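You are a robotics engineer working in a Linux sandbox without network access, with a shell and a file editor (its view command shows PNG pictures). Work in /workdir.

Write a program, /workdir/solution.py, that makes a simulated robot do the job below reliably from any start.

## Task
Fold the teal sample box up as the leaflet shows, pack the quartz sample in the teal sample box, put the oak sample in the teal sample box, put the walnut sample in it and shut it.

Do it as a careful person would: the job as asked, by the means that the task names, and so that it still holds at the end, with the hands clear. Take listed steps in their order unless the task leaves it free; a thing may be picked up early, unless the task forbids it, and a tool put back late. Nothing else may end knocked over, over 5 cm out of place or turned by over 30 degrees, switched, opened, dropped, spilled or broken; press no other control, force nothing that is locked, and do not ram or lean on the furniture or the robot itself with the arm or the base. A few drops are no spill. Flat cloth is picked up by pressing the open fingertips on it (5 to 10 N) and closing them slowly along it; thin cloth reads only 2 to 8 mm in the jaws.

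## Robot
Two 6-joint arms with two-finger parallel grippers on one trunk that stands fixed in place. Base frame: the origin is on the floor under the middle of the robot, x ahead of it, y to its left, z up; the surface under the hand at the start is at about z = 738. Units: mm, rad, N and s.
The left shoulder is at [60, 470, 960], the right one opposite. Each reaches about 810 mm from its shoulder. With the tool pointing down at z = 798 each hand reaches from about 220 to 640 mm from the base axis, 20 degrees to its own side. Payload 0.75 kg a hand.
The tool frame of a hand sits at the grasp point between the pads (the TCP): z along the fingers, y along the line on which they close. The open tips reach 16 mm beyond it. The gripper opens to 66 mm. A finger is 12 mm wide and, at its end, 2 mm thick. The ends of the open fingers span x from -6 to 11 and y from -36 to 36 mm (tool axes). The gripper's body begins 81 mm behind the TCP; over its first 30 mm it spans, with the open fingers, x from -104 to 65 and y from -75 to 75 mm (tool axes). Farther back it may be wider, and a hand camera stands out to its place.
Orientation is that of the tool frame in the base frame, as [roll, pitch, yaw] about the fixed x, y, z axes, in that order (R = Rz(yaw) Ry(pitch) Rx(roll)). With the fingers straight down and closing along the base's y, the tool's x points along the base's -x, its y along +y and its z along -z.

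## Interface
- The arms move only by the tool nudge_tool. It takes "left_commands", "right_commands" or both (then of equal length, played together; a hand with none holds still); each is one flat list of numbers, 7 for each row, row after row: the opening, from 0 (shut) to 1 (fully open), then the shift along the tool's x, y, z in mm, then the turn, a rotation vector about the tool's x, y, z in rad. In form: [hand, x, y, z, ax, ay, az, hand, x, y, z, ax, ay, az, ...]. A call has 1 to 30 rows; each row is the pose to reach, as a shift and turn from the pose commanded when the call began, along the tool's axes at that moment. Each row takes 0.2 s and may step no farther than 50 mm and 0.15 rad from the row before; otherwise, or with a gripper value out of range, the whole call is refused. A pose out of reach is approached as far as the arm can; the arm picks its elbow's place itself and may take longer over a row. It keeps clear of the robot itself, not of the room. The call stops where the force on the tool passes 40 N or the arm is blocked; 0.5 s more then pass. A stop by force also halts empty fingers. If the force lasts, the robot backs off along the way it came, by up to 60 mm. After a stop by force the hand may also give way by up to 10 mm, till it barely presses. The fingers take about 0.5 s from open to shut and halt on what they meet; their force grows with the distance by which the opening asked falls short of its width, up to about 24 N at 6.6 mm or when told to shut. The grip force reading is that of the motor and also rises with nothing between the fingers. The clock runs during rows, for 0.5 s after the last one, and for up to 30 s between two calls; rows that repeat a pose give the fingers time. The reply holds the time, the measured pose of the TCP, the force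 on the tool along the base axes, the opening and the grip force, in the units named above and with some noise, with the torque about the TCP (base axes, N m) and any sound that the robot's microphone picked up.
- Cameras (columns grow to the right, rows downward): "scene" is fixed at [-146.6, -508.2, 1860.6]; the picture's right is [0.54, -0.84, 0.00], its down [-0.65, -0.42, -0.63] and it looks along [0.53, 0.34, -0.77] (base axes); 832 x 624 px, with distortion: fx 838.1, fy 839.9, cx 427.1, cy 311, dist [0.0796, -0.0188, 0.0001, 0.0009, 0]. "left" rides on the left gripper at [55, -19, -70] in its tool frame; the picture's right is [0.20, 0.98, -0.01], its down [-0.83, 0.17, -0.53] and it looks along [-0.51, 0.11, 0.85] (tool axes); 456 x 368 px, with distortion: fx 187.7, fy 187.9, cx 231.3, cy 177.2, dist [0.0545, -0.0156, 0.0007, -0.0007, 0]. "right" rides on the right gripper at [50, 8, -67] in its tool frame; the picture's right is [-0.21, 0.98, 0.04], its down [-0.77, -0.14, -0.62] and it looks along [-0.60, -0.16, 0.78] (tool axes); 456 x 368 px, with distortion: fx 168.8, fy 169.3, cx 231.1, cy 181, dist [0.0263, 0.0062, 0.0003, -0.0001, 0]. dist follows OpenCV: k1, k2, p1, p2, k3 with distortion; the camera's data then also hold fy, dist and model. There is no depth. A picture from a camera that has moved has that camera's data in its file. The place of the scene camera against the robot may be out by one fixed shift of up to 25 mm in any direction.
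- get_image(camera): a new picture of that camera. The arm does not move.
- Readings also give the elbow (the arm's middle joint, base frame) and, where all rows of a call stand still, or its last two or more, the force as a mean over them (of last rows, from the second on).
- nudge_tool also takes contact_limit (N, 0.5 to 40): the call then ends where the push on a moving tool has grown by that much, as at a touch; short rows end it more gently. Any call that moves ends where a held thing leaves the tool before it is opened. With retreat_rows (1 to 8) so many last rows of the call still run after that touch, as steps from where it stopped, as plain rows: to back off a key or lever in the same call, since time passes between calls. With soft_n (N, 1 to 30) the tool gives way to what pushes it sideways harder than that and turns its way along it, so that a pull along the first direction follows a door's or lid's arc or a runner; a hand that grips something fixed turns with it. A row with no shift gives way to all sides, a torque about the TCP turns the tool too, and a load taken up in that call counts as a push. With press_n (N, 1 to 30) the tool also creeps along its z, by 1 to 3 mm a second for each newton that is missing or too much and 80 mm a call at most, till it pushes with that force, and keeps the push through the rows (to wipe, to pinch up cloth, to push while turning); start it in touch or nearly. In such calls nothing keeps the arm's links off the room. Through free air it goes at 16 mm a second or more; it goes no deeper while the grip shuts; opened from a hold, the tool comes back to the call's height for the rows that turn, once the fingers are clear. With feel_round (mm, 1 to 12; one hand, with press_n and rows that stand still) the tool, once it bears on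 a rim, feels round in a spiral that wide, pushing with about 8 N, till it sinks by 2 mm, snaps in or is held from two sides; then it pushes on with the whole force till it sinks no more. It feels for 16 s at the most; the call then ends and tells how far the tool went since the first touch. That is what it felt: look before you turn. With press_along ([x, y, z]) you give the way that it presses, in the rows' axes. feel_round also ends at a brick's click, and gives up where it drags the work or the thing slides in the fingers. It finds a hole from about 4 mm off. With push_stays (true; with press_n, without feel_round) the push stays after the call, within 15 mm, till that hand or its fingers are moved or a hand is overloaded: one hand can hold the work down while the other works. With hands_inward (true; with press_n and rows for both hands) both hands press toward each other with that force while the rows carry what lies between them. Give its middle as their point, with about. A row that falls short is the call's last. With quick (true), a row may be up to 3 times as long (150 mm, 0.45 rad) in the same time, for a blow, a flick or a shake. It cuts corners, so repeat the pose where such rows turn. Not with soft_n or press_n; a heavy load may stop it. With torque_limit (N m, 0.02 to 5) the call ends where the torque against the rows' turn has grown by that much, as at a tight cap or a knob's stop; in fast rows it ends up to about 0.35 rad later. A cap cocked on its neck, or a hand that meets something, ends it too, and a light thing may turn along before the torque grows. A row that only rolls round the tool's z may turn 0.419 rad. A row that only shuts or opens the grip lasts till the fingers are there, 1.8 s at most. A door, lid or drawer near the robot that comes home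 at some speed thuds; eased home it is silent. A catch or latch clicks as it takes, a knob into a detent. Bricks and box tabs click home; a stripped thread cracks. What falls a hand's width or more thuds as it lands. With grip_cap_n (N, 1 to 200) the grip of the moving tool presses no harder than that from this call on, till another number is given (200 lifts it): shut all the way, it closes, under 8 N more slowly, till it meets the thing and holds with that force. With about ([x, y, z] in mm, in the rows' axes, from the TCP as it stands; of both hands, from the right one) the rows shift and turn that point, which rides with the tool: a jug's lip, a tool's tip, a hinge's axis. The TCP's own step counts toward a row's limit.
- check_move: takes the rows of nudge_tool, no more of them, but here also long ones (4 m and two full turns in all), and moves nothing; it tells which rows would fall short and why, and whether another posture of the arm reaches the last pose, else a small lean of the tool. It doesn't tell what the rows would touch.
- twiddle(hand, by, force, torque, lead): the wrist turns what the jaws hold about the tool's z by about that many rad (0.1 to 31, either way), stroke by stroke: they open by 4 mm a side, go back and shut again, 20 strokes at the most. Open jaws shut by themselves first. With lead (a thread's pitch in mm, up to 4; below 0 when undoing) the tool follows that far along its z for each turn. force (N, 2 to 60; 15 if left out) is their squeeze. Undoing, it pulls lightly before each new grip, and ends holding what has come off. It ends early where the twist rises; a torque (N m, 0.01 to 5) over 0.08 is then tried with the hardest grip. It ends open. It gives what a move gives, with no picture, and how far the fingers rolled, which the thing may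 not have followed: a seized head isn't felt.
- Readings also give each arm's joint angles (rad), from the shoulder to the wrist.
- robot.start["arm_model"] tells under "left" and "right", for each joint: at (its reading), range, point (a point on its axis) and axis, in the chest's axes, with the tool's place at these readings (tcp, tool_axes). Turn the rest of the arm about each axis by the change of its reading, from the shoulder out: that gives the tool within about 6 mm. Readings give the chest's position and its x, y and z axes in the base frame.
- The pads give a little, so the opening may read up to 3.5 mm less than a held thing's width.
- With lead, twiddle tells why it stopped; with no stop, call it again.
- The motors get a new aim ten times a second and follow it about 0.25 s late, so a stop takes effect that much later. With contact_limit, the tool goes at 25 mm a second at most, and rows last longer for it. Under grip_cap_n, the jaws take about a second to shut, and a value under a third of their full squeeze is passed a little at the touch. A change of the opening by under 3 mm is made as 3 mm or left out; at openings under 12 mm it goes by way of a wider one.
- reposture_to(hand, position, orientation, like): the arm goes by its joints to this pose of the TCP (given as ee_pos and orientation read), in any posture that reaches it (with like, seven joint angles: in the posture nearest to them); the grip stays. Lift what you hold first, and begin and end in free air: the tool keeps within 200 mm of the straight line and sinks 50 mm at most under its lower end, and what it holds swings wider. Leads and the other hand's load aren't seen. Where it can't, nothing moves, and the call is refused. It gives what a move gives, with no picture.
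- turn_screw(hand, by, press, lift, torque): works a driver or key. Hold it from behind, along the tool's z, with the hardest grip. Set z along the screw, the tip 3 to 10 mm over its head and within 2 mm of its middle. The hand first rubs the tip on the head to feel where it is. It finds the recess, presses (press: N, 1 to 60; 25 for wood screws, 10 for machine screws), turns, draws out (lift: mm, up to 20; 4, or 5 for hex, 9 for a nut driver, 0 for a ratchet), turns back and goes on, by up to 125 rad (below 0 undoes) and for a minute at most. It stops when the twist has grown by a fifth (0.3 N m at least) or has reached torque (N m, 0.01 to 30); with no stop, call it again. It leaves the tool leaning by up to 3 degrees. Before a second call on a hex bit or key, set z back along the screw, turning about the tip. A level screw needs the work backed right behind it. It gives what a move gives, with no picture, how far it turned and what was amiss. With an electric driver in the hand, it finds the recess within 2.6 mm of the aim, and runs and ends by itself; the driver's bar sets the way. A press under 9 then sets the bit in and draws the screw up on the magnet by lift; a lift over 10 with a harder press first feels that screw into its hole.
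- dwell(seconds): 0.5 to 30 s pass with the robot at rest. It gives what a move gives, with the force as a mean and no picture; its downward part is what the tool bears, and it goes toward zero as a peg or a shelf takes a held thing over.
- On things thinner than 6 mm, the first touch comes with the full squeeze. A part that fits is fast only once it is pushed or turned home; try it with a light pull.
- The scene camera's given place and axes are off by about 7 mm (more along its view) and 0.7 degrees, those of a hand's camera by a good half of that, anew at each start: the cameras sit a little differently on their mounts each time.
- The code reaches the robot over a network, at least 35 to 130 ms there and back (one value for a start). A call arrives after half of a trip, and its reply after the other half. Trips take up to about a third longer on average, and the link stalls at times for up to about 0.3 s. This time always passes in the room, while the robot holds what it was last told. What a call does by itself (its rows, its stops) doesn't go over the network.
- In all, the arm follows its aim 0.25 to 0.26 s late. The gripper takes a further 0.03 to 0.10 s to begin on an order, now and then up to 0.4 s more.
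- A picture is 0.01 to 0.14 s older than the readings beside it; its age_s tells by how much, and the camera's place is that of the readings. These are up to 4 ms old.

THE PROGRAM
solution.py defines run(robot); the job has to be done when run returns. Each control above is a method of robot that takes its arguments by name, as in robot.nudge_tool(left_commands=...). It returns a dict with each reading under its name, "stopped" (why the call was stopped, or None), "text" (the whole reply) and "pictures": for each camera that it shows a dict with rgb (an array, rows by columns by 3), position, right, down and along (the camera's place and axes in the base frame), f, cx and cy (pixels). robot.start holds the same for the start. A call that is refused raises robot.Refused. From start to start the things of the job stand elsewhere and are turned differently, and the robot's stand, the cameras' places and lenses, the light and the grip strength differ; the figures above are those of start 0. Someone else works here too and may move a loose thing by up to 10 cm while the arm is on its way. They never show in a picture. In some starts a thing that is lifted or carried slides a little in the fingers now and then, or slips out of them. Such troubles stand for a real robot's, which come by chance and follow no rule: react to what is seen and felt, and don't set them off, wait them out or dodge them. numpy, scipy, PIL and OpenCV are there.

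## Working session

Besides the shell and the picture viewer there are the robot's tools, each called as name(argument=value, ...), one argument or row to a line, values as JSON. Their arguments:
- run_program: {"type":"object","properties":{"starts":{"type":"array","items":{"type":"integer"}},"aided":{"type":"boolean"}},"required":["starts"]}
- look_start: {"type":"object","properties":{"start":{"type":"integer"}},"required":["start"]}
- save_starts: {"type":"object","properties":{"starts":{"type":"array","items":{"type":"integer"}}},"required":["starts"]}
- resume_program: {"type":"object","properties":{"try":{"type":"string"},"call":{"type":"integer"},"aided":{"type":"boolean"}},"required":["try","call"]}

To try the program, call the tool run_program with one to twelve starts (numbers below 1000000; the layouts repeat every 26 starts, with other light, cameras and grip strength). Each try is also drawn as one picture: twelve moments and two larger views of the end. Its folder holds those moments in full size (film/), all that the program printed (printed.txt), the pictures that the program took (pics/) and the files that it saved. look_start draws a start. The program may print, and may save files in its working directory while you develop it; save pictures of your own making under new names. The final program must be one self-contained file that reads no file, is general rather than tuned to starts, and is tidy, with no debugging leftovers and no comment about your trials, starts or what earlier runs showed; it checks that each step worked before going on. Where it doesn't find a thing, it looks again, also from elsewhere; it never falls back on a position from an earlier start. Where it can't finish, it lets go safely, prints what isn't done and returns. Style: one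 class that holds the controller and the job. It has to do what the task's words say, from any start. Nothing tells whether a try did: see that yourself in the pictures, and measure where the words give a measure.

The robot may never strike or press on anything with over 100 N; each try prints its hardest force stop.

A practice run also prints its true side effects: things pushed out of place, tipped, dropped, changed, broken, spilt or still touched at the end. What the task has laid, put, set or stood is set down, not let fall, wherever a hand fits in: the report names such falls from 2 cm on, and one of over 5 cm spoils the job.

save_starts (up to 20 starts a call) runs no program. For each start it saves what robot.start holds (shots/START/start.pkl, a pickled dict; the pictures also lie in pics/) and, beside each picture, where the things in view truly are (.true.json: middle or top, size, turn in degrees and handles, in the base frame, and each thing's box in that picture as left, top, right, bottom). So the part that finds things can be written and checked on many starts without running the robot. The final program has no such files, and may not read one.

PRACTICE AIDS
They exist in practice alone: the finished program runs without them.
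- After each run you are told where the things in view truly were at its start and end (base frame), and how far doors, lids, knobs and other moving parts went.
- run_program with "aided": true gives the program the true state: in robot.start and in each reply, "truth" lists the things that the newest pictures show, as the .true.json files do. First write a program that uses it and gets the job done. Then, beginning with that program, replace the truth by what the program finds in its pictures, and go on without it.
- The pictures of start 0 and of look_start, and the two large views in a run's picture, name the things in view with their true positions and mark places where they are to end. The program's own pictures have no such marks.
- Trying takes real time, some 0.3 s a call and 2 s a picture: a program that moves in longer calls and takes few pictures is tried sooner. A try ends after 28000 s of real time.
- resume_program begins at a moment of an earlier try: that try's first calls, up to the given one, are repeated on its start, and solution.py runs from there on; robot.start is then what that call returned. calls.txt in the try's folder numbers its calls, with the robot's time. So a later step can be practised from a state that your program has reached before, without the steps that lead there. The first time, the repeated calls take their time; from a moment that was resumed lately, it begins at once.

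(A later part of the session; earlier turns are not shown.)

```bash
cd /workdir && cat job.py
```

```text
from spot import *
WORK=(419.,0.)
AHEAD,LEFT,UP=np.eye(3)
CREASE=230.
POKES={'Rs':('right',-60,(-.23,.62,-.75),(0,.6,-.8),(-55,-48),19),'Ls':('right',5,(.22,.25,-.95),(0,.25,-1),(45,18),14),'fw':('right',0,(.15,.25,-.95),(0,.3,-.95),(0,50),9),
 'Rw':('left',212,(-.24,-.4,-.9),(0,-.35,-.95),(-45,195),15),'Lw':('right',212,(.22,.35,-.92),(0,.35,-.95),(40,222),14),'flap':('left',0,(.3,-.24,-.92),(.2,0,-1),(0,170),14)}
SLOTS={'quartz':(0,38,0),'oak':(35,-34,90),'walnut':(-35,-34,90)}
PACK=(415.,-105.)
class Job(Spot):
    inset=0
    def reachable(s,h,p,yaz,least=0):
        """pose with the tip at p, tilted away from the shoulder no more than the reach asks"""
        d=p-SHOULDER[h]; r=np.hypot(*d[:2]); az=np.degrees(np.arctan2(d[1],d[0]))
        return pose(orient(az,max(least,np.degrees(np.arcsin(np.clip((r-555)/215,0,.8)))),yaz),p)
    def drag(s,target):
        up=lambda z:pose(None,[0,0,z]); spots={}
        far=lambda h,p:max(np.linalg.norm((app(B,p)-SHOULDER[h])[:2]) for B in (s.box,target))
        for h in HANDS:
            p=np.array([0,(-125 if s.fold['fw']<20 else -55) if h=='right' else 250,1.5]); p[0]=np.clip(330-app(s.box,p)[0],-25,70)
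            if far(h,p)<690: spots[h]=p
        if len(spots)<2:
            p=np.array([0,65,1.5]); spots={min(HANDS,key=lambda h:far(h,p)):p}
        for h in HANDS: s.jaw[h]=0.
        on=lambda h,u,z=0:up(z)@s.reachable(h,app(blend(s.box,target,u),spots[h]),90+20*SIDE[h])
        s.swing(**{h:on(h,0,70) if h in spots else pose(orient(0,0,90+20*SIDE[h]),[300,-300*SIDE[h],950]) for h in HANDS})
        s.path(speed=100,**{h:on(h,0) for h in spots})
        for h in spots: s.force[h]=-13*UP
        s.path(hold=2,**{h:on(h,0) for h in spots}); end={h:(on(h,1)+s.tip(h)-s.goal(h))[:3,3] for h in spots}
        short=lambda h:(end[h]-s.tip(h)[:3,3])*[1,1,0]
        for h in spots: s.force[h]=-13*UP+3*short(h)/(np.linalg.norm(short(h))+4)
        s.path(speed=80,**{h:[on(h,u) for u in (.25,.5,.75,1)] for h in spots})
        for k in range(6):
            if max(np.linalg.norm(short(h)) for h in spots)<3: break
            for h in spots: s.force[h]=s.force[h]+3*short(h)/(np.linalg.norm(short(h))+7)
            s.path(hold=1,**{h:on(h,1) for h in spots})
        for h in spots: s.force[h]=np.zeros(3)
        s.path(hold=2,**{h:on(h,1) for h in spots})
        s.path(speed=150,**{h:on(h,1,130) for h in spots})
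        for h in HANDS: s.jaw[h]=66.
    def centre_blank(s):
        for k in range(5):
            target=pose(None,[*WORK,s.box[2,3]]); D=inv(target)@s.box
            if k and abs(D[0,3])<9 and abs(D[1,3])<15 and abs(D[1,0])<.05: break
            s.make_room(target); s.tag='centre'; s.drag(target); views=s.overview(); s.box=s.rough(views)[0]; s.locate(views); s.see_samples(views)
        return s.survey(views)
    def fits(s,poses):
        """whether the right hand can follow these poses without leaving their orientation"""
        h='right'; other=s.balls('left',s.want['left'])
        try: q=s.best(h,poses[0],other)
        except Halt: return False
        for A,B in zip(poses,poses[1:]):
            for u in (.25,.5,.75,1):
                q,miss,twisted=s.solve(h,blend(A,B,u),q,other,stay=1.)
                if miss>1 or twisted>.07: return False
        return True
    def grasps(s,T,most=48):
        """hand poses that close across a sample's width, the most upright first"""
        out=[]
        for tilt in (0,10,-10,20,-20,30,-30,39,-39,47,-47):
            for skew in (0,18,-18):
                for flip in (0,180):
                    R=T[:3,:3]@tool(flip+skew,tilt)
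                    if abs(tilt)+abs(skew)*(most<40)<=most: out.append((abs(tilt)+2*abs(skew)+4*R[0,0],pose(R,T[:3,3]-(15-4*abs(R[2,0]))*UP+5*R[:,2]*[1,1,0])))
        return [G for _,G in sorted(out,key=lambda o:o[0])]
    def find_sample(s,name,stands=((400,-330,0),(330,-600,-60),(450,-130,30),(520,-520,0),(360,-330,120))):
        for k,(x,y,az) in enumerate(stands):
            s.jaw['right']=66.; s.swing(right=pose(orient(0,0,90+az),[x,y,s.box[2,3]+240]))
            views=s.look('right','scene'); seen=s.see_samples(views); s.map_table(views)
            if name in seen: return
        raise Halt(f'the {name} sample is not to be seen')
    def rake(s,T):
        """pull a sample that is out of the jaws' reach toward the shoulder"""
        h='right'; d=(T[:3,3]-SHOULDER[h])*[1,1,0]; u=unit(d); az=np.degrees(np.arctan2(u[1],u[0])); s.tag='rake'; start=min(38,738-np.linalg.norm(d))
        at=lambda r,z:pose(orient(az,46,az+90),T[:3,3]+r*u+z*UP); s.jaw[h]=34.
        s.swing(right=at(start,60)); s.path(right=at(start,-9)); s.path(right=at(start-110,-9)); s.path(right=[at(start-105,-5),at(start-105,80)])
    def carry(s,name,route,most=48,pause=None):
        """pick a sample up and take it along the poses that route gives for a grasp; False if no grasp suits"""
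        h='right'; s.jaw[h]=66.
        for k in range(4):
            T=s.samples[name]; s.tag='pick'
            plan=next(([G,*P] for G in s.grasps(T,most) if s.fits([lift(G,90),G]) for P in route(G) if s.fits([lift(G,90),G,*P,lift(P[-1],90)])),None)
            if plan is None: return False
            s.swing(right=lift(plan[0],90))
            if name not in s.see_samples(s.look(h)): s.find_sample(name)
            elif abs(app(inv(T)@s.samples[name],40*np.eye(3))-40*np.eye(3)).max()<10: break
        G=s.samples[name]@inv(T)@plan[0]; s.path(right=[lift(G,30),G],hold=1)
        if s.lag(h)[2]<-7: raise Halt('a finger came down on something')
        if not 41<s.grip(h,0,2)<52: raise Halt(f'no hold on the {name} sample')
        s.carrying=True; s.tag='carry'; s.path(right=plan[1])
        s.path(speed=90,right=plan[2:-1]); s.path(speed=30,right=lift(plan[-1],-2),hold=1); s.carrying=False
        if s.lag(h)[2]<-12: s.say('   HIGH')
        s.grip(h,57,2); s.path(speed=90,right=[lift(plan[-1],25),lift(plan[-1],100)]); s.grip(h,66,1)
        if name not in s.see_samples(s.look(h)): s.find_sample(name)
        return True
    def park(s,name,zone):
        T=s.samples[name]; far=np.linalg.norm(GRID-SHOULDER['right'][:2],axis=2)
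        room=np.minimum.reduce([depth(1-zone)-55,depth(s.table)-42,535-far,far-260,GRID[...,0]-285]+[np.linalg.norm(GRID-S[:2,3],axis=2)-100 for n,S in s.samples.items() if n!=name])
        worth=np.minimum(room,25)-.04*np.linalg.norm(GRID-T[:2,3],axis=2); i=np.unravel_index(worth.argmax(),worth.shape); s.say('   park',name,T[:2,3],GRID[i],room[i])
        if room[i]<-8: raise Halt('no room on the table')
        def route(G):
            for a in (0,.8,-.8):
                E=pose(rz(a),[*GRID[i],0])@pose(None,[*-T[:2,3],0])@G; yield [lift(G,30),lift(E,30),E]
        if not s.carry(name,route): s.rake(s.samples[name]); s.find_sample(name)
    def zone(s,target):
        """cells that the box and the fingers need, now and later"""
        m=s.cover([blend(s.box,target,u) for u in (0,.25,.5,.75,1)]); X,Y=GRID[...,0]-WORK[0],GRID[...,1]
        return m|(abs(X-10)<110)&(Y>-208)|(abs(X)<20)&(Y>-242)
    def make_room(s,target):
        moved=False
        for k in range(12):
            zone=s.zone(target); gap=depth(1-zone)
            near=[n for n,T in s.samples.items() if gap[tuple(cell(T[:3,3]))]<46 and not s.inside(T)]
            if not near:
                if moved: s.inspect()
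                return
            name=min(near,key=lambda n:np.linalg.norm(s.samples[n][:3,3]-SHOULDER['right'])); moved=True
            try: s.park(name,zone)
            except Halt as e: s.say('   HALT',e); s.let_go(); s.find_sample(name)
        raise Halt('a sample stays in the way')
    def packed(s,name):
        P=app(inv(s.box)@s.samples[name],[[x,y,0] for x in (-40,40) for y in (-24,24)])
        return abs(P[:,0]).max()<78 and -82<P[:,1].min() and P[:,1].max()<93
    def pack(s,name):
        x,y,yaw=SLOTS[name]
        def route(G):
            here=inv(s.box)@G; z=here[2,3]+3*(not s.inside(G))
            for R in sorted((tool(yaw+a,0) for a in (0,180)),key=lambda R:-R[:,0]@here[:3,0]):
                at=lambda x,y,up:s.at([x,y,z+up],R); edge=np.clip(here[:2,3],-155,155)
                yield [lift(G,30),*([] if s.inside(G) else [at(*edge,30),at(*edge,64),at(*np.clip(edge,-36,36),64)]),at(x,y,30),at(x,y,0)]
        for k in range(7):
            s.inspect(); s.find_sample(name)
            if s.packed(name): return
            try:
                if not s.carry(name,route,0): s.park(name,s.zone(s.box))
            except Halt as e: s.say('   HALT',e); s.let_go()
            if s.packed(name): return
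        raise Halt(f'the {name} sample is not in the box')
    def whole(s):
        s.find_blank()
        for n in SLOTS:
            if n not in s.samples: s.find_sample(n)
        s.mark(); s.centre_blank(); s.snap('scene'); s.gauge=s.box@inv(s.true_box()); s.mark()
        s.fold_box(); s.finish()
    def finish(s):
        for n in SLOTS: s.pack(n)
        s.inspect('bw','lid'); s.mark(); s.attempt(['bw','lid','flap'],s.shut_lid); s.mark()
    def spot(s,h,p,yaz=None):
        """nearly upright shut fingers with their end at p (box frame)"""
        T=s.reachable(h,app(s.box,p),90+20*SIDE[h] if yaz is None else yaz)
        return lift(T,4.5*abs(T[2,0]))
    def press(s,h,T,force=20):
        s.path(speed=120,**{h:lift(T,12)}); s.path(**{h:lift(T,1)}); s.force[h]=-force*UP; s.grip(h,0,4)
    def unpin(s,h):
        G=s.goal(h); s.force[h]=0*UP; s.grip(h,s.jaw[h],4); s.path(speed=150,**{h:[lift(G,z) for z in (3,7,12,110)]})
    def finger(s,p,R,out,jaw=66):
        """hand pose that puts the lowest corner of the open finger on the side 'out' at p (box frame)"""
        return s.at(np.add(p,[0,0,4.5*abs(R[2,0])]),R,(jaw/2-.4)*np.sign(R[:,1]@out))
    def push(s,h,F):
        F=s.box[:3,:3]@np.array(F,float); s.force[h]=F; o=OTHER[h]
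        if s.force[o][2]: s.force[o]=np.r_[-.55*F[:2],s.force[o][2]]
    def both(s,h,P,**kw):
        o=OTHER[h]; s.path(**kw,**{h:P,o:[s.goal(o)]*len(P)})
    def inspect(s,*hinges):
        s.jaw={h:66. for h in HANDS}; up=130*(s.fold['flap']>30); views=[]; s.moved=hinges
        for left,right,cams in ((s.at([-20,175+90*(s.fold['Lbe']>60 and 'Lbe' not in hinges),170+up],orient(-90,35,165)),s.at([-20,-115,170],orient(90,35,15)),HANDS),
                                (s.at([-150,230,200+up],orient(0,10,90)),s.at([-150,-170,200],orient(0,10,90)),CAMERAS)):
            s.swing(left=left,right=right); views+=s.look(*cams)
        s.measure(views)
    def measure(s,views):
        s.see_samples([v for v in views if v['cam']!='left']); return s.gauge_box(views,s.moved)
    def lift_edge(s,h,c,out,length,R,push):
        """raise a flat panel by pushing a fingertip's corner against its cut edge; tells whether the corner held"""
        at=lambda a,r,z:s.finger(c+(length+r)*turn(out,UP,a)+z*UP,R,out)
        s.path(speed=120,later=True,**{h:at(0,9,14)}); s.path(speed=25,**{h:[at(0,8,1),at(0,8,-11)]})
        z=-12-s.lag(h)[2]; s.say('   table',z+1)
        if z<-7: s.inset+=35; s.path(**{h:at(0,10,14)}); return False
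        s.path(speed=25,**{h:[at(0,8,z+4),at(0,5,z),at(0,-1,z)]})
        for F in (.6*push,push): s.push(h,-F*out); s.both(h,[at(0,-1,z)],hold=2)
        lag=s.lag(h)@s.box[:3,:3]; r,z=-1-lag@out,z-lag[2]; radial=3*unit((s.goal(h)[:3,3]-SHOULDER[h])*[1,1,0])@s.box[:3,:3]
        s.push(h,-push*out+1.5*UP+radial); s.both(h,[at(0,r,z+1)],speed=max(z+4,abs(r+1),1)/2.2,gentle=True,rate=.13,later=True)
        for a,speed in ((6,.2),(16,.3),(32,.4)):
            s.push(h,-push*out+180/length*UP+radial); s.both(h,[at(a,r,z)],speed=length*speed,rate=.1,later=a<32)
        good=s.lag(h)@s.box[:3,:3]@out<10+length/15; s.say('   >',good,s.seen.get(s.tag))
        s.push(h,0*UP); s.both(h,[at(a,r,z+6*(not good)) for r in (3,12,25)],rate=7)
        return good
    def fold_flat(s,name,h,along,z0,z1,pin,push,most):
        """fold a panel that lies on the table up and far over, so that it stays upright"""
        _,c,out,P=PANELS[name]; out=np.array([*out,0.]); edge=abs(np.cross(out,UP)); c=np.array([*c,0.])+along*edge; o=OTHER[h]; way=lambda a:turn(out,UP,a); s.tag=name
        links={'fw':51,'wt':7,'iw':50} if name=='fw' else {name:(np.array(P)@out[:2]).max()-c@out}
        chord=sum(l*way(a) for l,a in zip(links.values(),np.cumsum([s.fold[n] for n in links])))
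        length=np.linalg.norm(chord); a=np.degrees(np.arctan2(chord[2],chord@out)); bend=CREASE/length
        low=-edge*np.sign(edge@z0); hand=lambda a:facing(unit(z0)+min(a/80,1)*(unit(z1)-unit(z0)),low)
        def at(a,extra=0):
            R=hand(a); d=unit(unit(edge*(R[:,2]@edge)-R[:,2])+.07*out); E=c+length*way(a)-1.5*way(a+90)
            return s.finger(E+extra*out-(d*min(12,(E[2]+1)/d[2]) if d@way(a+90)>0 else 12*way(a)),R,out)
        s.finger_y[h]=32.6*np.sign(hand(0)[:,1]@out); s.jaw={h:66.,o:0.}; P=s.pin_pose(o,pin); s.swing(**{o:lift(P,80),h:lift(at(a,8),70)}); s.press(o,P,22)
        poke=facing(edge*np.clip(edge@z0/-z0[2],-.55,.55)-.11*out-UP,low-.15*out)
        if chord[2]>7 or s.lift_edge(h,c,out,length,poke,push):
            a=max(a,9); s.path(speed=120,**{h:lift(at(a,10),12)}); s.path(speed=30,**{h:[at(a,10),at(a,-2)]})
            s.push(h,-5*out); s.both(h,[at(a,-2)],hold=1)
            for b in np.linspace(a,most,int((most-a)/35)+2)[1:]:
                s.push(h,bend*way(b+80)-4*out*(b<70)); s.both(h,[at(x,-2*(b<70)) for x in np.linspace(a,b,5)[1:]]); a=b
            for k in range(3*(most>140)):
                s.bear(h,s.box[:3,:3]@way(a+90),16); s.grip(h,66,2)
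            s.push(h,0*UP); s.both(h,[at(x) for x in np.linspace(most,.4*most,7)[1:]])
        s.path(speed=120,**{h:lift(s.goal(h),70)}); s.finger_y[h]=0.; s.unpin(o)
    def prebend(s,name):
        """start a fold by pinning the panel flat and tipping the rest of the box up by the opposite side wall"""
        _,(x,_),(k,_),_=PANELS[name]; h,o='right','left'; s.tag='pre'+name
        P=s.at([x+6*k,50 if name[1]=='s' else 225,4],facing([0,-.45,-1],-LEFT))
        at=lambda a:s.at(91.5*k*AHEAD+183*turn(-k*AHEAD,UP,a)+28*turn(UP,k*AHEAD,a/2)-30*LEFT,facing(.4*LEFT-turn(UP,k*AHEAD,a/2),LEFT))
        s.jaw={h:50.,o:0.}; s.swing(**{o:lift(P,90),h:lift(at(0),70)}); s.press(o,P,20); s.path(speed=100,**{h:at(0)}); s.grip(h,0,1)
        s.force[h]=3*UP; s.path(**{h:[at(a) for a in (10,20,30,38)]}); s.force[h]=0*UP; s.path(**{h:[at(a) for a in (30,20,10,0)]})
        s.grip(h,50,1); s.path(speed=120,**{h:lift(at(0),70)}); s.unpin(o)
    def pin_pose(s,h,p):
        return s.at([*p,4],facing([-.2*np.sign(p[0]-20),.45*SIDE[h],-1],[0,SIDE[h],0]))
    def lag(s,h):
        p=[0,s.finger_y[h],0]; return app(s.goal(h),p)-app(s.tip(h),p)
    def bring(s,x,y):
        for k in range(4):
            target=pose(None,[x,y,s.box[2,3]]); D=inv(target)@s.box
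            s.make_room(target)
            if abs(D[0,3])<12 and abs(D[1,3])<20 and abs(D[1,0])<.09: return
            s.tag='bring'; s.drag(target); s.inspect()
        raise Halt('box does not slide')
    def bear(s,h,n,most):
        """raise the push along n (base frame) by what the tip's lag asks"""
        J=jac(h,s.want[h]+s.off[h],TIP[:3,3]+[0,s.finger_y[h],0])[:3]; lag=s.lag(h)@n
        s.force[h]=n*np.clip(np.linalg.norm(s.force[h])+lag/((n@J)**2/STIFF*1e-3).sum(),0,most)
    def fold_ear(s,name,most):
        side,c,out,_=PANELS[name]; k=PANELS[side][2][0]; out=np.array([*out,0.]); h='left' if out[1]>0 else 'right'; o=OTHER[h]; s.tag=name
        c=np.array([k*91.5,c[1],28]); way=lambda a:turn(out,-k*AHEAD,a)
        at=lambda a:s.spot(h,c+40*way(a)-12*way(a+90),90)
        G=s.at([k*91.5,-out[1]*25,28],facing([0,out[1]*(.6 if k>0 else .3),-1],[0,SIDE[o],0]))
        s.jaw={h:0.,o:50.}; a=s.fold[name]-20; s.swing(**{o:lift(G,60),h:lift(at(a),60)}); s.path(speed=100,**{o:G,h:at(a)})
        s.grip(o,0,1); s.force[o]=-8*UP; s.grip(o,0,2)
        s.path(**{h:[at(x) for x in np.linspace(a,most,12)[1:]]},hold=3)
        s.path(**{h:[at(x) for x in np.linspace(most,70,6)[1:]]})
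        s.force[o]=0*UP; s.grip(o,0,2); s.grip(o,50,1); s.path(speed=120,**{g:lift(s.goal(g),70) for g in HANDS})
    def roll_front(s,r=21):
        h,o='right','left'; s.tag='roll'; hand=lambda lean:facing(turn(-UP,LEFT,lean),-AHEAD)
        at=lambda p,lean,w=40:s.at(p+35*AHEAD,hand(lean),w/2); foot=-96.5*LEFT; top=foot+LEFT+51*UP; brow=top+6*LEFT; way=lambda a:turn(-LEFT,UP,a)
        a=s.fold['fw']-15; P=s.pin_pose(o,(15,50)); s.jaw={h:40.,o:0.}; start=foot+(58+r)*way(a)
        s.swing(**{o:lift(P,80),h:at(start+[0,-50,90],35)}); s.press(o,P)
        s.path(speed=120,**{h:[at(start-50*LEFT,35),at(start,35)]})
        s.push(h,3*LEFT); s.both(h,[at(foot+(58+r)*way(b)-3*way(b+90),35) for b in np.linspace(a,92,5)[1:]])
        for b,F in ((120,(0,5,-4)),(145,(0,3.5,-7)),(147,(0,-1,-7)),(155,(0,-2,-9)),(168,(0,-2,-10)),(180,(0,-2,-10))):
            s.push(h,F); s.both(h,[at(top+(7+r)*way(b)-2.5*way(b+90),35-(b-90)/7)],speed=20,rate=2)
        for b,lean,r in ((15,22,21),(30,18,22),(45,12,26),(60,4,34),(69,-6,44)):
            p=brow+r*way(180+b)-1.5*way(b+270); w=(p[1]+98)/np.cos(np.radians(lean))+2+7*(lean<0)
            s.push(h,11*way(b+260)*UP-2*LEFT*(1-b/45)); s.both(h,[at(p,lean,w)],speed=30,jaw={h:w})
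        s.push(h,0*UP); s.both(h,[at([0,-88,9],-6,0)],jaw={h:0},hold=3)
        for k in range(4):
            for lean in (8,-8): s.both(h,[at([0,-93+lean/3,9],lean,0)],speed=30)
            if s.last[h+'_gripper_width']<14: break
        s.both(h,[s.at([35,-93,10],facing([-.22,0,-1],-AHEAD))]); s.grip(h,13,3); s.unpin(o)
        T=s.at([-72,-92,54],facing([.3,-.4,-.87],AHEAD)); s.swing(left=pose(None,[0,60,60])@T); s.path(left=[lift(T,15),T])
        for F in (10,18,23,23):
            s.force[o]=-F*UP; s.path(left=lift(T,-2),hold=2)
            if F>10 and s.clicks<2: s.grip(h,0,3); s.grip(h,13,3)
        s.unpin(o); s.grip(h,40); s.path(speed=120,**{h:lift(s.goal(h),100)})
    def let_go(s):
        for h in HANDS: s.force[h]=0*UP; s.finger_y[h]=0.; s.jaw[h]=min(66,max(s.last[h+'_gripper_width']+12,25.)); s.carrying=False
        try: s.play({h:[s.want[h]]*3 for h in HANDS},rate=99)
        except Halt: pass
        for h in HANDS:
            rise=s.box[2,3]+140-s.goal(h)[2,3]
            try: s.path(**{h:[lift(s.goal(h),z) for z in (2,4,max(rise,5))]})
            except Halt: pass
        s.resync()
    def attempt(s,hinges,step,*args):
        try: step(*args)
        except Halt as e: s.say('   HALT',e); s.let_go()
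        s.inspect(*hinges)
    def crease(s,name,most,aim,least,place):
        """fold a panel far enough over that it springs back to about the angle aim"""
        full=0
        for push in (1,.9,1.1,.8,1,.7,1.15,.9,1.1,1):
            flat=s.fold[name]<10; s.bring(place[0]+s.inset*(flat and name in('Ls','Lw')),place[1])
            if flat and name in('Rs','Rw','Lw'): s.attempt([name],s.prebend,name)
            elif name in POKES: s.attempt([name],s.fold_flat,name,*POKES[name][:-1],push*POKES[name][-1],most)
            else: s.attempt([name],s.fold_ear,name,most)
            if s.fold[name]>.7*aim:
                full+=1; most=min(most+1.3*(aim-s.fold[name]),185)
                if s.fold[name]>(aim-4 if full<3 else least): return
        raise Halt(f'{name} does not fold')
    def fold_box(s):
        s.crease('Ls',172,90,75,WORK); s.mark(); s.crease('Rs',185,90,75,WORK); s.mark()
        s.crease('Rfe',168,90,80,WORK); s.crease('Lfe',173,90,80,WORK)
        s.mark(); s.crease('fw',110,45,35,WORK); s.mark()
        s.attempt(['fw','wt','iw'],s.roll_front); s.mark()
        if s.fold['iw']+s.fold['wt']<165: raise Halt('front')
        for n in ('Rbe','Lbe'): s.crease(n,170,91,78,WORK)
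        s.mark()
        for n in ('Rw','Lw'): s.crease(n,162,92,82,PACK)
        s.mark(); s.crease('flap',110,57,48,PACK); s.mark()
        s.attempt(['bw','lid'],s.lift_lid); s.attempt(['bw','lid'],s.raise_back); s.mark()
    def on_lid(s,wall,lid,r,off=2):
        return 96.6*LEFT+51*turn(LEFT,UP,wall)+r*turn(LEFT,UP,wall+lid)+off*turn(LEFT,UP,wall+lid-90)
    def lift_lid(s):
        """bend the back wall up by the lid's near wing, so that the fingers fit under the lid"""
        h,o='left','right'; s.tag='lift'; P=s.pin_pose(o,(-30,0)); b,l=s.fold['bw'],s.fold['lid']
        at=lambda b,l:s.at(s.on_lid(b,l,75,-18)-85*AHEAD,facing([0,(b+l)/170,-1],LEFT))
        s.jaw={h:40.,o:0.}; s.swing(**{o:lift(P,90),h:lift(at(b,l),70)}); s.press(o,P,18); s.path(speed=100,**{h:at(b,l)}); s.grip(h,0,1)
        s.path(**{h:[at(a,l+3) for a in np.linspace(b,66,7)[1:]]}); s.path(**{h:[at(a,l) for a in (52,38,24)]})
        s.grip(h,40,1); s.path(speed=120,**{h:lift(s.goal(h),80)}); s.unpin(o)
    def astride(s,p,lean,w=0):
        """fingers that close across the box's cross creases; one tip at p, the other w farther toward the lid"""
        return s.at(p+w/2*turn(LEFT,UP,lean),facing(turn(-UP,LEFT,lean),-AHEAD))
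    def stand_lid(s,pin):
        h,o='left','right'; start=s.on_lid(s.fold['bw'],s.fold['lid'],150,25); lean=-min(70,40+.4*start[2]); s.jaw={h:0.,o:0.}
        s.path(speed=150,left=lift(s.goal(h),s.box[2,3]+280-s.goal(h)[2,3])); s.swing(**{o:lift(pin,70),h:s.astride([0,380,240],lean)}); s.press(o,pin,14)
        s.path(speed=120,left=[s.astride([0,380,start[2]],lean),s.astride(start,lean)])
        for c in ((45,20,150),(60,20,130),(75,22,100),(90,22,70)):
            if c[0]+c[1]>s.fold['bw']+s.fold['lid']: s.path(left=s.astride(s.on_lid(*c),-70))
    def raise_back(s):
        s.tag='bw'; s.stand_lid(s.at([0,-25,3],facing([.1,.45,-1],-AHEAD)))
        s.path(speed=100,left=[s.astride(p,-70) for p in ((0,200,90),(0,340,120),(0,340,260),(0,200,280))]); s.unpin('right')
    def shut_lid(s):
        h,o='left','right'; s.tag='shut'; s.stand_lid(s.astride([0,-82,55],60)); back=s.box[:3,1]; way=lambda a:turn(LEFT,UP,90+a)
        s.force[h]=-2*back-2*UP; s.path(speed=40,left=[s.astride(s.on_lid(90,a,r),lean) for a,r,lean in ((35,62,-60),(48,55,-45),(60,52,-25))])
        s.path(left=s.astride(s.on_lid(90,61,52),-20,60),jaw={h:60}); s.path(speed=40,left=s.astride(s.on_lid(90,62,52),-37,60))
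        s.force={h:-2*UP,o:0*UP}; s.both(o,[s.goal(o)],hold=2); s.path(right=[s.astride([0,-90,60],60),s.astride([0,-150,75],55)])
        def pinch(a,f,up=0,**kw):
            top=s.on_lid(90,a,158); d=top-(s.on_lid(90,a,183,0)+25*way(a+f)+2*way(a+f-90)); w=np.linalg.norm(d)
            s.both(o,[s.astride(top+up*UP,np.degrees(np.arctan2(d[2],d[1])),-w)],jaw={o:w},**kw)
        f=s.fold['flap']; s.path(speed=120,right=s.astride([0,-150,190],10)); pinch(62,f-25,35); pinch(72,f-25,speed=30); pinch(72,f,speed=20); squeeze=0; s.mark()
        for a,b in ((72,f+10),(72,.5*f+55),(72,98),(72,104),(72,104),(72,104),(75,104),(77,104),(80,102)):
            squeeze=np.clip(squeeze+.12*(b-f)+.13*(s.lag(o)-s.lag(h))@back,0,14); f=b
            s.force={h:-squeeze*back-2*UP,o:squeeze*(back-.15*UP)}; pinch(a,b,speed=20,hold=1)
        s.force={h:-2*UP,o:0*UP}; s.both(o,[s.astride(s.on_lid(90,80,158),0,-55)],jaw={o:55},rate=3); s.unpin(h)
        s.path(speed=15,right=s.astride(s.on_lid(90,90,158,3.5),0,-55))
        for k in range(3): s.bear(o,-UP,15); s.grip(o,55,2)
        s.unpin(o)
def facing(z,edge):
    """fingers along z, their inner faces along the direction edge"""
    z=unit(z); c=unit(np.cross(z,edge)); return np.c_[np.cross(c,z),c,z]
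def lift(T,z): return pose(None,[0,0,z])@T
def turn(a,b,deg): return np.cos(np.radians(deg))*a+np.sin(np.radians(deg))*b
```

```bash
cd /workdir && cat kin.py cam.py motion.py
```

```text
import numpy as np
from scipy.spatial.transform import Rotation as Rot
SIDE={'left':-1.0,'right':1.0}
SHOULDER={'left':np.array([60.,470.,960.]),'right':np.array([60.,-470.,960.])}
UPPER=np.hypot(59.55,300.); KNEE=np.arctan2(59.55,300.); FORE=300.; HAND=199.7
QLO=np.array([-3.054,-1.815,0.035,-3.054,-1.832,-3.054]); QHI=np.array([3.054,1.2217,3.106,3.054,2.199,3.054])
def rx(a): c,s=np.cos(a),np.sin(a); return np.array([[1,0,0],[0,c,-s],[0,s,c]])
def ry(a): c,s=np.cos(a),np.sin(a); return np.array([[c,0,s],[0,1,0],[-s,0,c]])
def rz(a): c,s=np.cos(a),np.sin(a); return np.array([[c,-s,0],[s,c,0],[0,0,1]])
def pose(R=None,p=(0,0,0)):
    T=np.eye(4); T[:3,3]=p
    if R is not None: T[:3,:3]=R
    return T
def inv(T): return pose(T[:3,:3].T,-T[:3,:3].T@T[:3,3])
def app(T,P): return np.asarray(P,float)@T[:3,:3].T+T[:3,3]
def unit(v): v=np.asarray(v,float); return v/np.linalg.norm(v)
def rotvec(R): return Rot.from_matrix(R).as_rotvec()
def rotmat(v): return Rot.from_rotvec(v).as_matrix()
def chain(h,q):
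    s=SIDE[h]; S=SHOULDER[h]
    R0=rz(s*q[0]); R1=R0@ry(q[1]); E=S+R1@[59.55,0,300.]
    R2=R1@ry(q[2]); W=E+R2[:,2]*FORE; R3=R2@rz(s*q[3]); R4=R3@ry(q[4]); R5=R4@rz(s*q[5])
    P=np.array([S,S,E,W,W,W]); A=np.array([[0,0,s],R0[:,1],R0[:,1],s*R2[:,2],R3[:,1],s*R4[:,2]])
    return pose(R5,W+HAND*R5[:,2]),P,A
def fk(h,q): return chain(h,q)[0]
def jac(h,q,pt=(0,0,0)):
    T,P,A=chain(h,q); return np.vstack([np.cross(A,app(T,pt)-P).T,A.T])
def ik(h,T,near=None):
    """joint angles and by how many mm the wrist falls short"""
    s=SIDE[h]; w=T[:3,3]-HAND*T[:3,2]-SHOULDER[h]
    yaw=np.arctan2(w[1],w[0]); r=np.hypot(w[0],w[1]); d=np.hypot(r,w[2])
    short=d-(UPPER+FORE-1e-6); d=min(d,UPPER+FORE-1e-6)
    bend=np.arccos((d*d-UPPER**2-FORE**2)/(2*UPPER*FORE))
    q1=np.arctan2(r,w[2])-np.arctan2(FORE*np.sin(bend),UPPER+FORE*np.cos(bend))-KNEE; q2=bend+KNEE
    M=(rz(yaw)@ry(q1+q2)).T@T[:3,:3]
    b=np.arccos(np.clip(M[2,2],-1,1)); a=np.arctan2(M[1,2],M[0,2]); c=np.arctan2(M[2,1],-M[2,0])
    wrap=lambda x:(x+np.pi)%(2*np.pi)-np.pi
    opts=[np.array([s*yaw,q1,q2,s*a,b,s*c]),np.array([s*yaw,q1,q2,s*wrap(a+np.pi),-b,s*wrap(c+np.pi)])]
    q=opts[0] if near is None else min(opts,key=lambda o:np.abs(wrap(o-near)).sum())
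    return q,short
def read_pose(r,h): return pose(Rot.from_euler('xyz',r[h+'_orientation']).as_matrix(),r[h+'_ee_pos'])
def read_q(r,h): return np.array(r[h+'_joint angles'])[[0,1,3,4,5,6]]
def tool(az,tilt,roll=0):
    """fingers pointing down, tilted by tilt toward azimuth az; roll about the fingers (deg)"""
    return rz(np.radians(az))@ry(np.pi-np.radians(tilt))@rz(np.radians(roll))
def blend(A,B,u):
    return pose(A[:3,:3]@rotmat(u*rotvec(A[:3,:3].T@B[:3,:3])),A[:3,3]+u*(B[:3,3]-A[:3,3]))
import numpy as np, cv2
from kin import *
def cam_pose(p):
    R=np.array([p['right'],p['down'],p['along']],float).T
    u,_,v=np.linalg.svd(R); return pose(u@v,p['position'])
def project(p,X):
    """X in camera axes"""
    z=np.maximum(X[...,2],1e-3); x=X[...,0]/z; y=X[...,1]/z
    k1,k2,p1,p2,k3=p['dist']; r2=np.minimum(x*x+y*y,3.5)
    g=1+r2*(k1+r2*(k2+r2*k3))
    xc=np.clip(x,-2,2); yc=np.clip(y,-2,2)
    return np.stack([p['cx']+p['f']*(x*g+2*p1*xc*yc+p2*(r2+2*xc*xc)),p['cy']+p['fy']*(y*g+p1*(r2+2*yc*yc)+2*p2*xc*yc)],-1)
def rays(p,uv):
    K=np.array([[p['f'],0,p['cx']],[0,p['fy'],p['cy']],[0,0,1]])
    n=cv2.undistortPointsIter(np.asarray(uv,float).reshape(-1,1,2),K,np.array(p['dist'],float),None,None,(3,30,1e-9)).reshape(-1,2)
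    return np.c_[n,np.ones(len(n))]
def rectify(p,Tcb,xr,yr,res,z=0):
    """Tcb: camera from box; picture has y to the right, x down"""
    X,Y=np.meshgrid(np.arange(*xr,res),np.arange(*yr,res),indexing='ij')
    C=app(Tcb,np.stack([X,Y,np.full_like(X,z)],-1))
    uv=project(p,C).astype(np.float32); uv[C[...,2]<10]=-9
    return cv2.remap(p['rgb'],uv[...,0],uv[...,1],cv2.INTER_CUBIC)
import re
from cam import *
HANDS=('left','right')
TIP=pose(None,[4.0,0.0,16.0])
FRICTION=np.array([2.4,2.3,7.0,2.0,3.2,2.5])*1e-3
DRAG=np.array([0,1.64,0,0,1.,0])*1e-3
SAG=np.array([0,2.4,2.2,8.5,4.3,0])*1e-3
def gravity(h,q):
    T,P,A=chain(h,q); M=[(1,.79,P[1]+.7*(P[2]-P[1])),(2,.74,P[2]+.62*(P[3]-P[2])),(5,.85,app(T,[-4,0,-105]))]
    return sum(m*9.81e-3*(np.cross(c-P,[0,0,-1])*A).sum(1)*(np.arange(6)<=k) for k,m,c in M)
STIFF=np.array([70.,300.,310.,88.,150.,10.])
SOFTLO=QLO+[.05,.05,.5,.1,.05,.06]; SOFTHI=QHI-[.05,.06,.05,.1,.05,.06]
BODY=[[0,y,-102,29] for y in (-54,-20,20,54)]+[[-77,0,-115,40],[0,0,-150,38],[0,0,-200,40]]
FINGER=[[12,13,-60,15.9],[-12,13,-60,15.9],[0,10,-35,15.9],[1,7,-15,11],[2,3,3,6]]
OTHER={'left':'right','right':'left'}
class Halt(Exception): pass
def heading(az,tilt):
    a,t=np.radians([az,tilt]); return np.array([np.sin(t)*np.cos(a),np.sin(t)*np.sin(a),-np.cos(t)])
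def orient(az,tilt,yaz):
    """fingers tilted from straight down toward az; their closing line points (seen before tilting) to yaz"""
    a=np.radians(az)
    return rotmat(np.radians(tilt)*np.array([np.sin(a),-np.cos(a),0]))@rz(np.radians(yaz-90))@ry(np.pi)
class Motion:
    def __init__(s,robot):
        s.robot=robot; s.last=robot.start
        s.jaw={h:min(66.,s.last[h+'_gripper_width']) for h in HANDS}
        s.off={h:np.zeros(6) for h in HANDS}; s.shift={h:np.zeros(3) for h in HANDS}
        s.want={h:s.joints(h) for h in HANDS}
        s.cmd={h:fk(h,q-.77*SAG*gravity(h,q)) for h,q in s.want.items()}
        s.lean={h:np.zeros(6) for h in HANDS}
        s.bias={h:np.zeros(6) for h in HANDS}
        s.box=np.eye(4); s.floor=750.; s.clicks=0; s.rows=[]; s.carrying=False
        s.mount={h:inv(read_pose(s.last,h))@cam_pose(s.last['pictures'][h]) for h in HANDS if h in s.last['pictures']}
        s.force={h:np.zeros(3) for h in HANDS}; s.pushing=dict(s.force); s.finger_y={h:0. for h in HANDS}
    def joints(s,h):
        q=read_q(s.last,h); J=jac(h,q)[:3]
        return q+J.T@np.linalg.solve(J@J.T+np.eye(3)*100**2,np.array(s.last[h+'_ee_pos'])-fk(h,q)[:3,3])
    def arm(s,h,q):
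        T,P,A=chain(h,q+s.off[h]); T[:3,3]+=s.shift[h]
        return T,P+s.shift[h],A
    def tip(s,h,q=None): return s.arm(h,s.joints(h) if q is None else q)[0]@TIP
    def goal(s,h): return s.tip(h,s.want[h])
    def balls(s,h,q,jaw=None):
        """spheres that wrap the hand and forearm: centres, radii, last joint that moves them"""
        T,P,A=s.arm(h,q); w=(s.jaw[h] if jaw is None else jaw)/2
        L=np.array([*BODY,[*s.mount[h][:3,3]-[0,0,8],17]]+[[x,k*(w+y),z,r] for k in (1,-1) for x,y,z,r in FINGER])
        C=np.vstack([app(T,L[:,:3]),[P[3]+u*(P[2]-P[3]) for u in (.15,.3,.5)]])
        return C,np.r_[L[:,3],[34]*3],np.r_[[5]*len(L),[2]*3]
    def gaps(s,h,C,r,other):
        """clearances and the directions in which they grow"""
        d=np.c_[np.maximum(C[:,0]-185,0),0*r,np.maximum(C[:,2]-833,0)]+[1e-3,0,1e-3]; n=np.linalg.norm(d,axis=1)
        G=[(n-r-10,d/n[:,None]),(np.where(r>16,C[:,2]-r-s.floor,99),np.tile([0,0,1.],(len(r),1)))]
        if other is not None:
            D=C[:,None]-other[0]; n=np.linalg.norm(D,axis=2); g=n-r[:,None]-other[1]-10; k=g.argmin(1); i=np.arange(len(r))
            G.append((g[i,k],D[i,k]/n[i,k,None]))
        return G
    def solve(s,h,T,near,other=None,stay=3.,jaw=None,firm=(25,25,25)):
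        q=near.copy(); firm=np.array(firm,float); work=[0,s.finger_y[h],0]
        for it in range(40):
            F,P,A=s.arm(h,q); F=F@TIP
            J=[np.cross(A,app(F,work)-P).T*3,firm[:,None]*(F[:3,:3].T@A.T),stay*np.eye(6)]
            e=[3*(app(T,work)-app(F,work)),firm*rotvec(F[:3,:3].T@T[:3,:3]),stay*(near-q)]
            over=np.clip(q,SOFTLO,SOFTHI)-q; J.append(np.diag(600.*(over!=0))); e.append(600*over)
            C,r,j=s.balls(h,q,jaw); worst=0
            for g,n in s.gaps(h,C,r,other):
                for i in np.where(g<0)[0]:
                    J.append(1.5*(np.cross(A,C[i]-P)@n[i]*(np.arange(6)<=j[i]))[None]); e.append([-1.5*g[i]]); worst=max(worst,-g[i])
            J=np.vstack(J); d=np.linalg.solve(J.T@J+np.eye(6)*(20+it*it*2),J.T@np.concatenate(e))
            q=q+d*min(1,.25/(abs(d).max()+1e-12))
            if abs(d).max()<2e-4: break
        miss=max(np.linalg.norm(e[0])/3,worst/3,abs(over).max()*100)
        return q,miss,np.linalg.norm(e[1])/25
    def best(s,h,T,other=None):
        out=[]
        for b in (1,-1):
            q=ik(h,T@inv(TIP))[0]
            if b<0: q[3:]=(q[3]%(2*np.pi))-np.pi,-q[4],(q[5]%(2*np.pi))-np.pi
            q,miss,turn=s.solve(h,T,np.clip(q-s.off[h],SOFTLO,SOFTHI),other,stay=.3)
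            out.append((miss+3*turn+.15*abs(q[3])+.03*abs(q[5]),miss,q))
        _,miss,q=min(out,key=lambda o:o[0])
        if miss>2: raise Halt(f'{h} cannot reach {T[:3,3].round()} {q.round(2)} {miss:.1f}')
        return q
    def command(s,h,q,lean,F):
        """the pose to ask for so that the soft joints come to q and push with the force F"""
        g=gravity(h,q); push=jac(h,q+s.off[h],TIP[:3,3]+[0,s.finger_y[h],0])[:3].T@F*1e-3/STIFF
        return fk(h,np.clip(q+(FRICTION+DRAG*abs(g))*lean-SAG*g-s.bias[h]+push,QLO,QHI))
    def play(s,Q,jaws=None,rate=5,gentle=False,later=False,**kw):
        n=len(next(iter(Q.values())))
        for k in range(n):
            row={}
            for h in Q:
                q=Q[h][k]; step=q-s.want[h]; d=s.force[h]-s.pushing[h]
                s.lean[h]=np.clip(s.lean[h]+(np.clip(step/.0003,-.17,.17) if gentle else step/.0015),-1,1)
                s.pushing[h]=s.pushing[h]+d/min(n-k,np.linalg.norm(d)//rate+1); s.want[h]=q
                if jaws and h in jaws: s.jaw[h]=jaws[h][k]
                row[h]=s.command(h,q,s.lean[h],s.pushing[h]),s.jaw[h]
            s.rows.append(row)
        if not later: s.send(**kw)
    def send(s,**kw):
        rows,s.rows=s.rows,[]; slips=0
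        while rows:
            fine=[{h:(s.cmd[h],0) for h in rows[0]}]
            for new in rows:
                old=fine[-1]; n=max(int(max(np.linalg.norm(D[:3,3])/48,np.linalg.norm(rotvec(D[:3,:3]))/.14))+1 for h in new for D in [inv(old[h][0])@new[h][0]])
                fine+=[{h:(blend(old[h][0],T,(i+1)/n),w) for h,(T,w) in new.items()} for i in range(n)]
            call=fine[1:31]
            s.last=s.robot.nudge_tool(**{h+'_commands':[float(x) for r in call for D in [inv(s.cmd[h])@r[h][0]] for x in (r[h][1]/66,*D[:3,3],*rotvec(D[:3,:3]))] for h in call[0]},**kw)
            text,stop=s.last['text'],s.last['stopped']; m=re.search(r'stopped in row (\d+)',text) or re.search(r'arm can: row (\d+)',text); done=int(m.group(1)) if m else len(call)
            s.clicks+=sum(l.count('click') for l in text.split('\n') if 'heard' in l)
            for h in call[0]:
                s.cmd[h]=fine[done][h][0]
                if stop: q=s.joints(h); s.cmd[h]=fk(h,q-.75*SAG*gravity(h,q))
            s.note('move'); rows=fine[done+1:]
            if stop and 'left the tool' in stop and not s.carrying and slips<5: rows=rows or fine[-1:]; slips+=1
            elif m or stop:
                for h in call[0]: s.want[h]=s.joints(h)
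                raise Halt(stop or [l for l in text.split('\n') if 'arm can' in l][0])
    def resync(s):
        """in free air, take the commanded poses from where the hands are"""
        for h in HANDS: s.want[h]=s.joints(h); s.cmd[h]=s.command(h,s.want[h],s.lean[h],s.pushing[h])
    def felt(s,h):
        """force that the fingertip exerts, from how far the joints with little friction are bent"""
        q=s.joints(h); bend=ik(h,s.cmd[h],q)[0]+SAG*gravity(h,q)-q; w=1/np.array([.25,3.9,2.3,.35,1.,.06])
        J=jac(h,q+s.off[h],TIP[:3,3]+[0,s.finger_y[h],0])[:3].T*1e-3
        return np.linalg.lstsq(J*w[:,None],STIFF*bend*w,rcond=None)[0]
    def note(s,*a,**k): pass
    def path(s,speed=60,hold=0,jaw=None,rate=5,gentle=False,later=False,**P):
        """straight lines through tip poses (base frame), lists of equal length"""
        P={h:[s.goal(h)]+(list(v) if isinstance(v,list) else [v]) for h,v in P.items()}
        Q={h:[s.want[h]] for h in P}
        for k in range(1,len(next(iter(P.values())))):
            n=max(int(max(np.linalg.norm(v[k][:3,3]-v[k-1][:3,3])/(speed*.2),np.linalg.norm(rotvec(v[k][:3,:3].T@v[k-1][:3,:3]))/np.clip(speed*.0015,.04,.125)))+1 for v in P.values())
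            for i in range(n):
                for h,v in P.items():
                    o=OTHER[h]; q,miss,turn=s.solve(h,blend(v[k-1],v[k],(i+1)/n),Q[h][-1],s.balls(o,Q[o][-1] if o in Q else s.want[o]),stay=8.)
                    if miss>2: raise Halt(f'{h} cannot reach {v[k][:3,3].round()} {q.round(2)} {miss:.1f}')
                    Q[h].append(q)
        parts=np.max([abs(np.diff(q,axis=0)).max(1) for q in Q.values()],0)//.2+1
        Q={h:[a+(b-a)*(i+1)/n for a,b,n in zip(q,q[1:],parts) for i in range(int(n))]+q[-1:]*hold for h,q in Q.items()}
        s.play(Q,{h:np.r_[np.linspace(s.jaw[h],w,len(Q[h])-hold+1)[1:],[w]*hold] for h,w in (jaw or {}).items()},rate,gentle,later)
    def swing(s,**T):
        """joint-space move"""
        E={}
        for h in T:
            o=OTHER[h]; E[h]=s.best(h,T[h],s.balls(o,E.get(o,s.want[o])) if o in E or o not in T else None)
        n=2
        for h in T:
            F=[fk(h,s.want[h]+u*(E[h]-s.want[h])) for u in np.linspace(0,1,9)]
            n=max(n,int(8*1.57*max(max(np.linalg.norm(a[:3,3]-b[:3,3])/36,np.linalg.norm(rotvec(a[:3,:3].T@b[:3,:3]))/.125) for a,b in zip(F,F[1:])))+2)
        s.play({h:[s.want[h]+(.5-.5*np.cos(np.pi*(i+1)/n))*(E[h]-s.want[h]) for i in range(n)] for h in T})
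    def settle(s,*hands,tol=1.0):
        for k in range(4):
            Q={}
            for h in hands:
                if np.linalg.norm(s.tip(h)[:3,3]-s.goal(h)[:3,3])>tol:
                    q=s.joints(h); Q[h]=[s.want[h]]; e=q-s.want[h]
                    s.bias[h]=np.clip(s.bias[h]+.7*e,-.04,.04); s.want[h]=s.want[h]+np.sign(e)*np.maximum(abs(e)-.001,0)
            if not Q: return
            s.play(Q)
    def grip(s,h,w,rows=3,**kw):
        s.jaw[h]=w; s.play({h:[s.want[h]]*rows},**kw)
        return s.last[h+'_gripper_width']
    def at(s,p,R,y=0): return s.box@pose(R,np.array(p,float)-R[:,1]*y)
```

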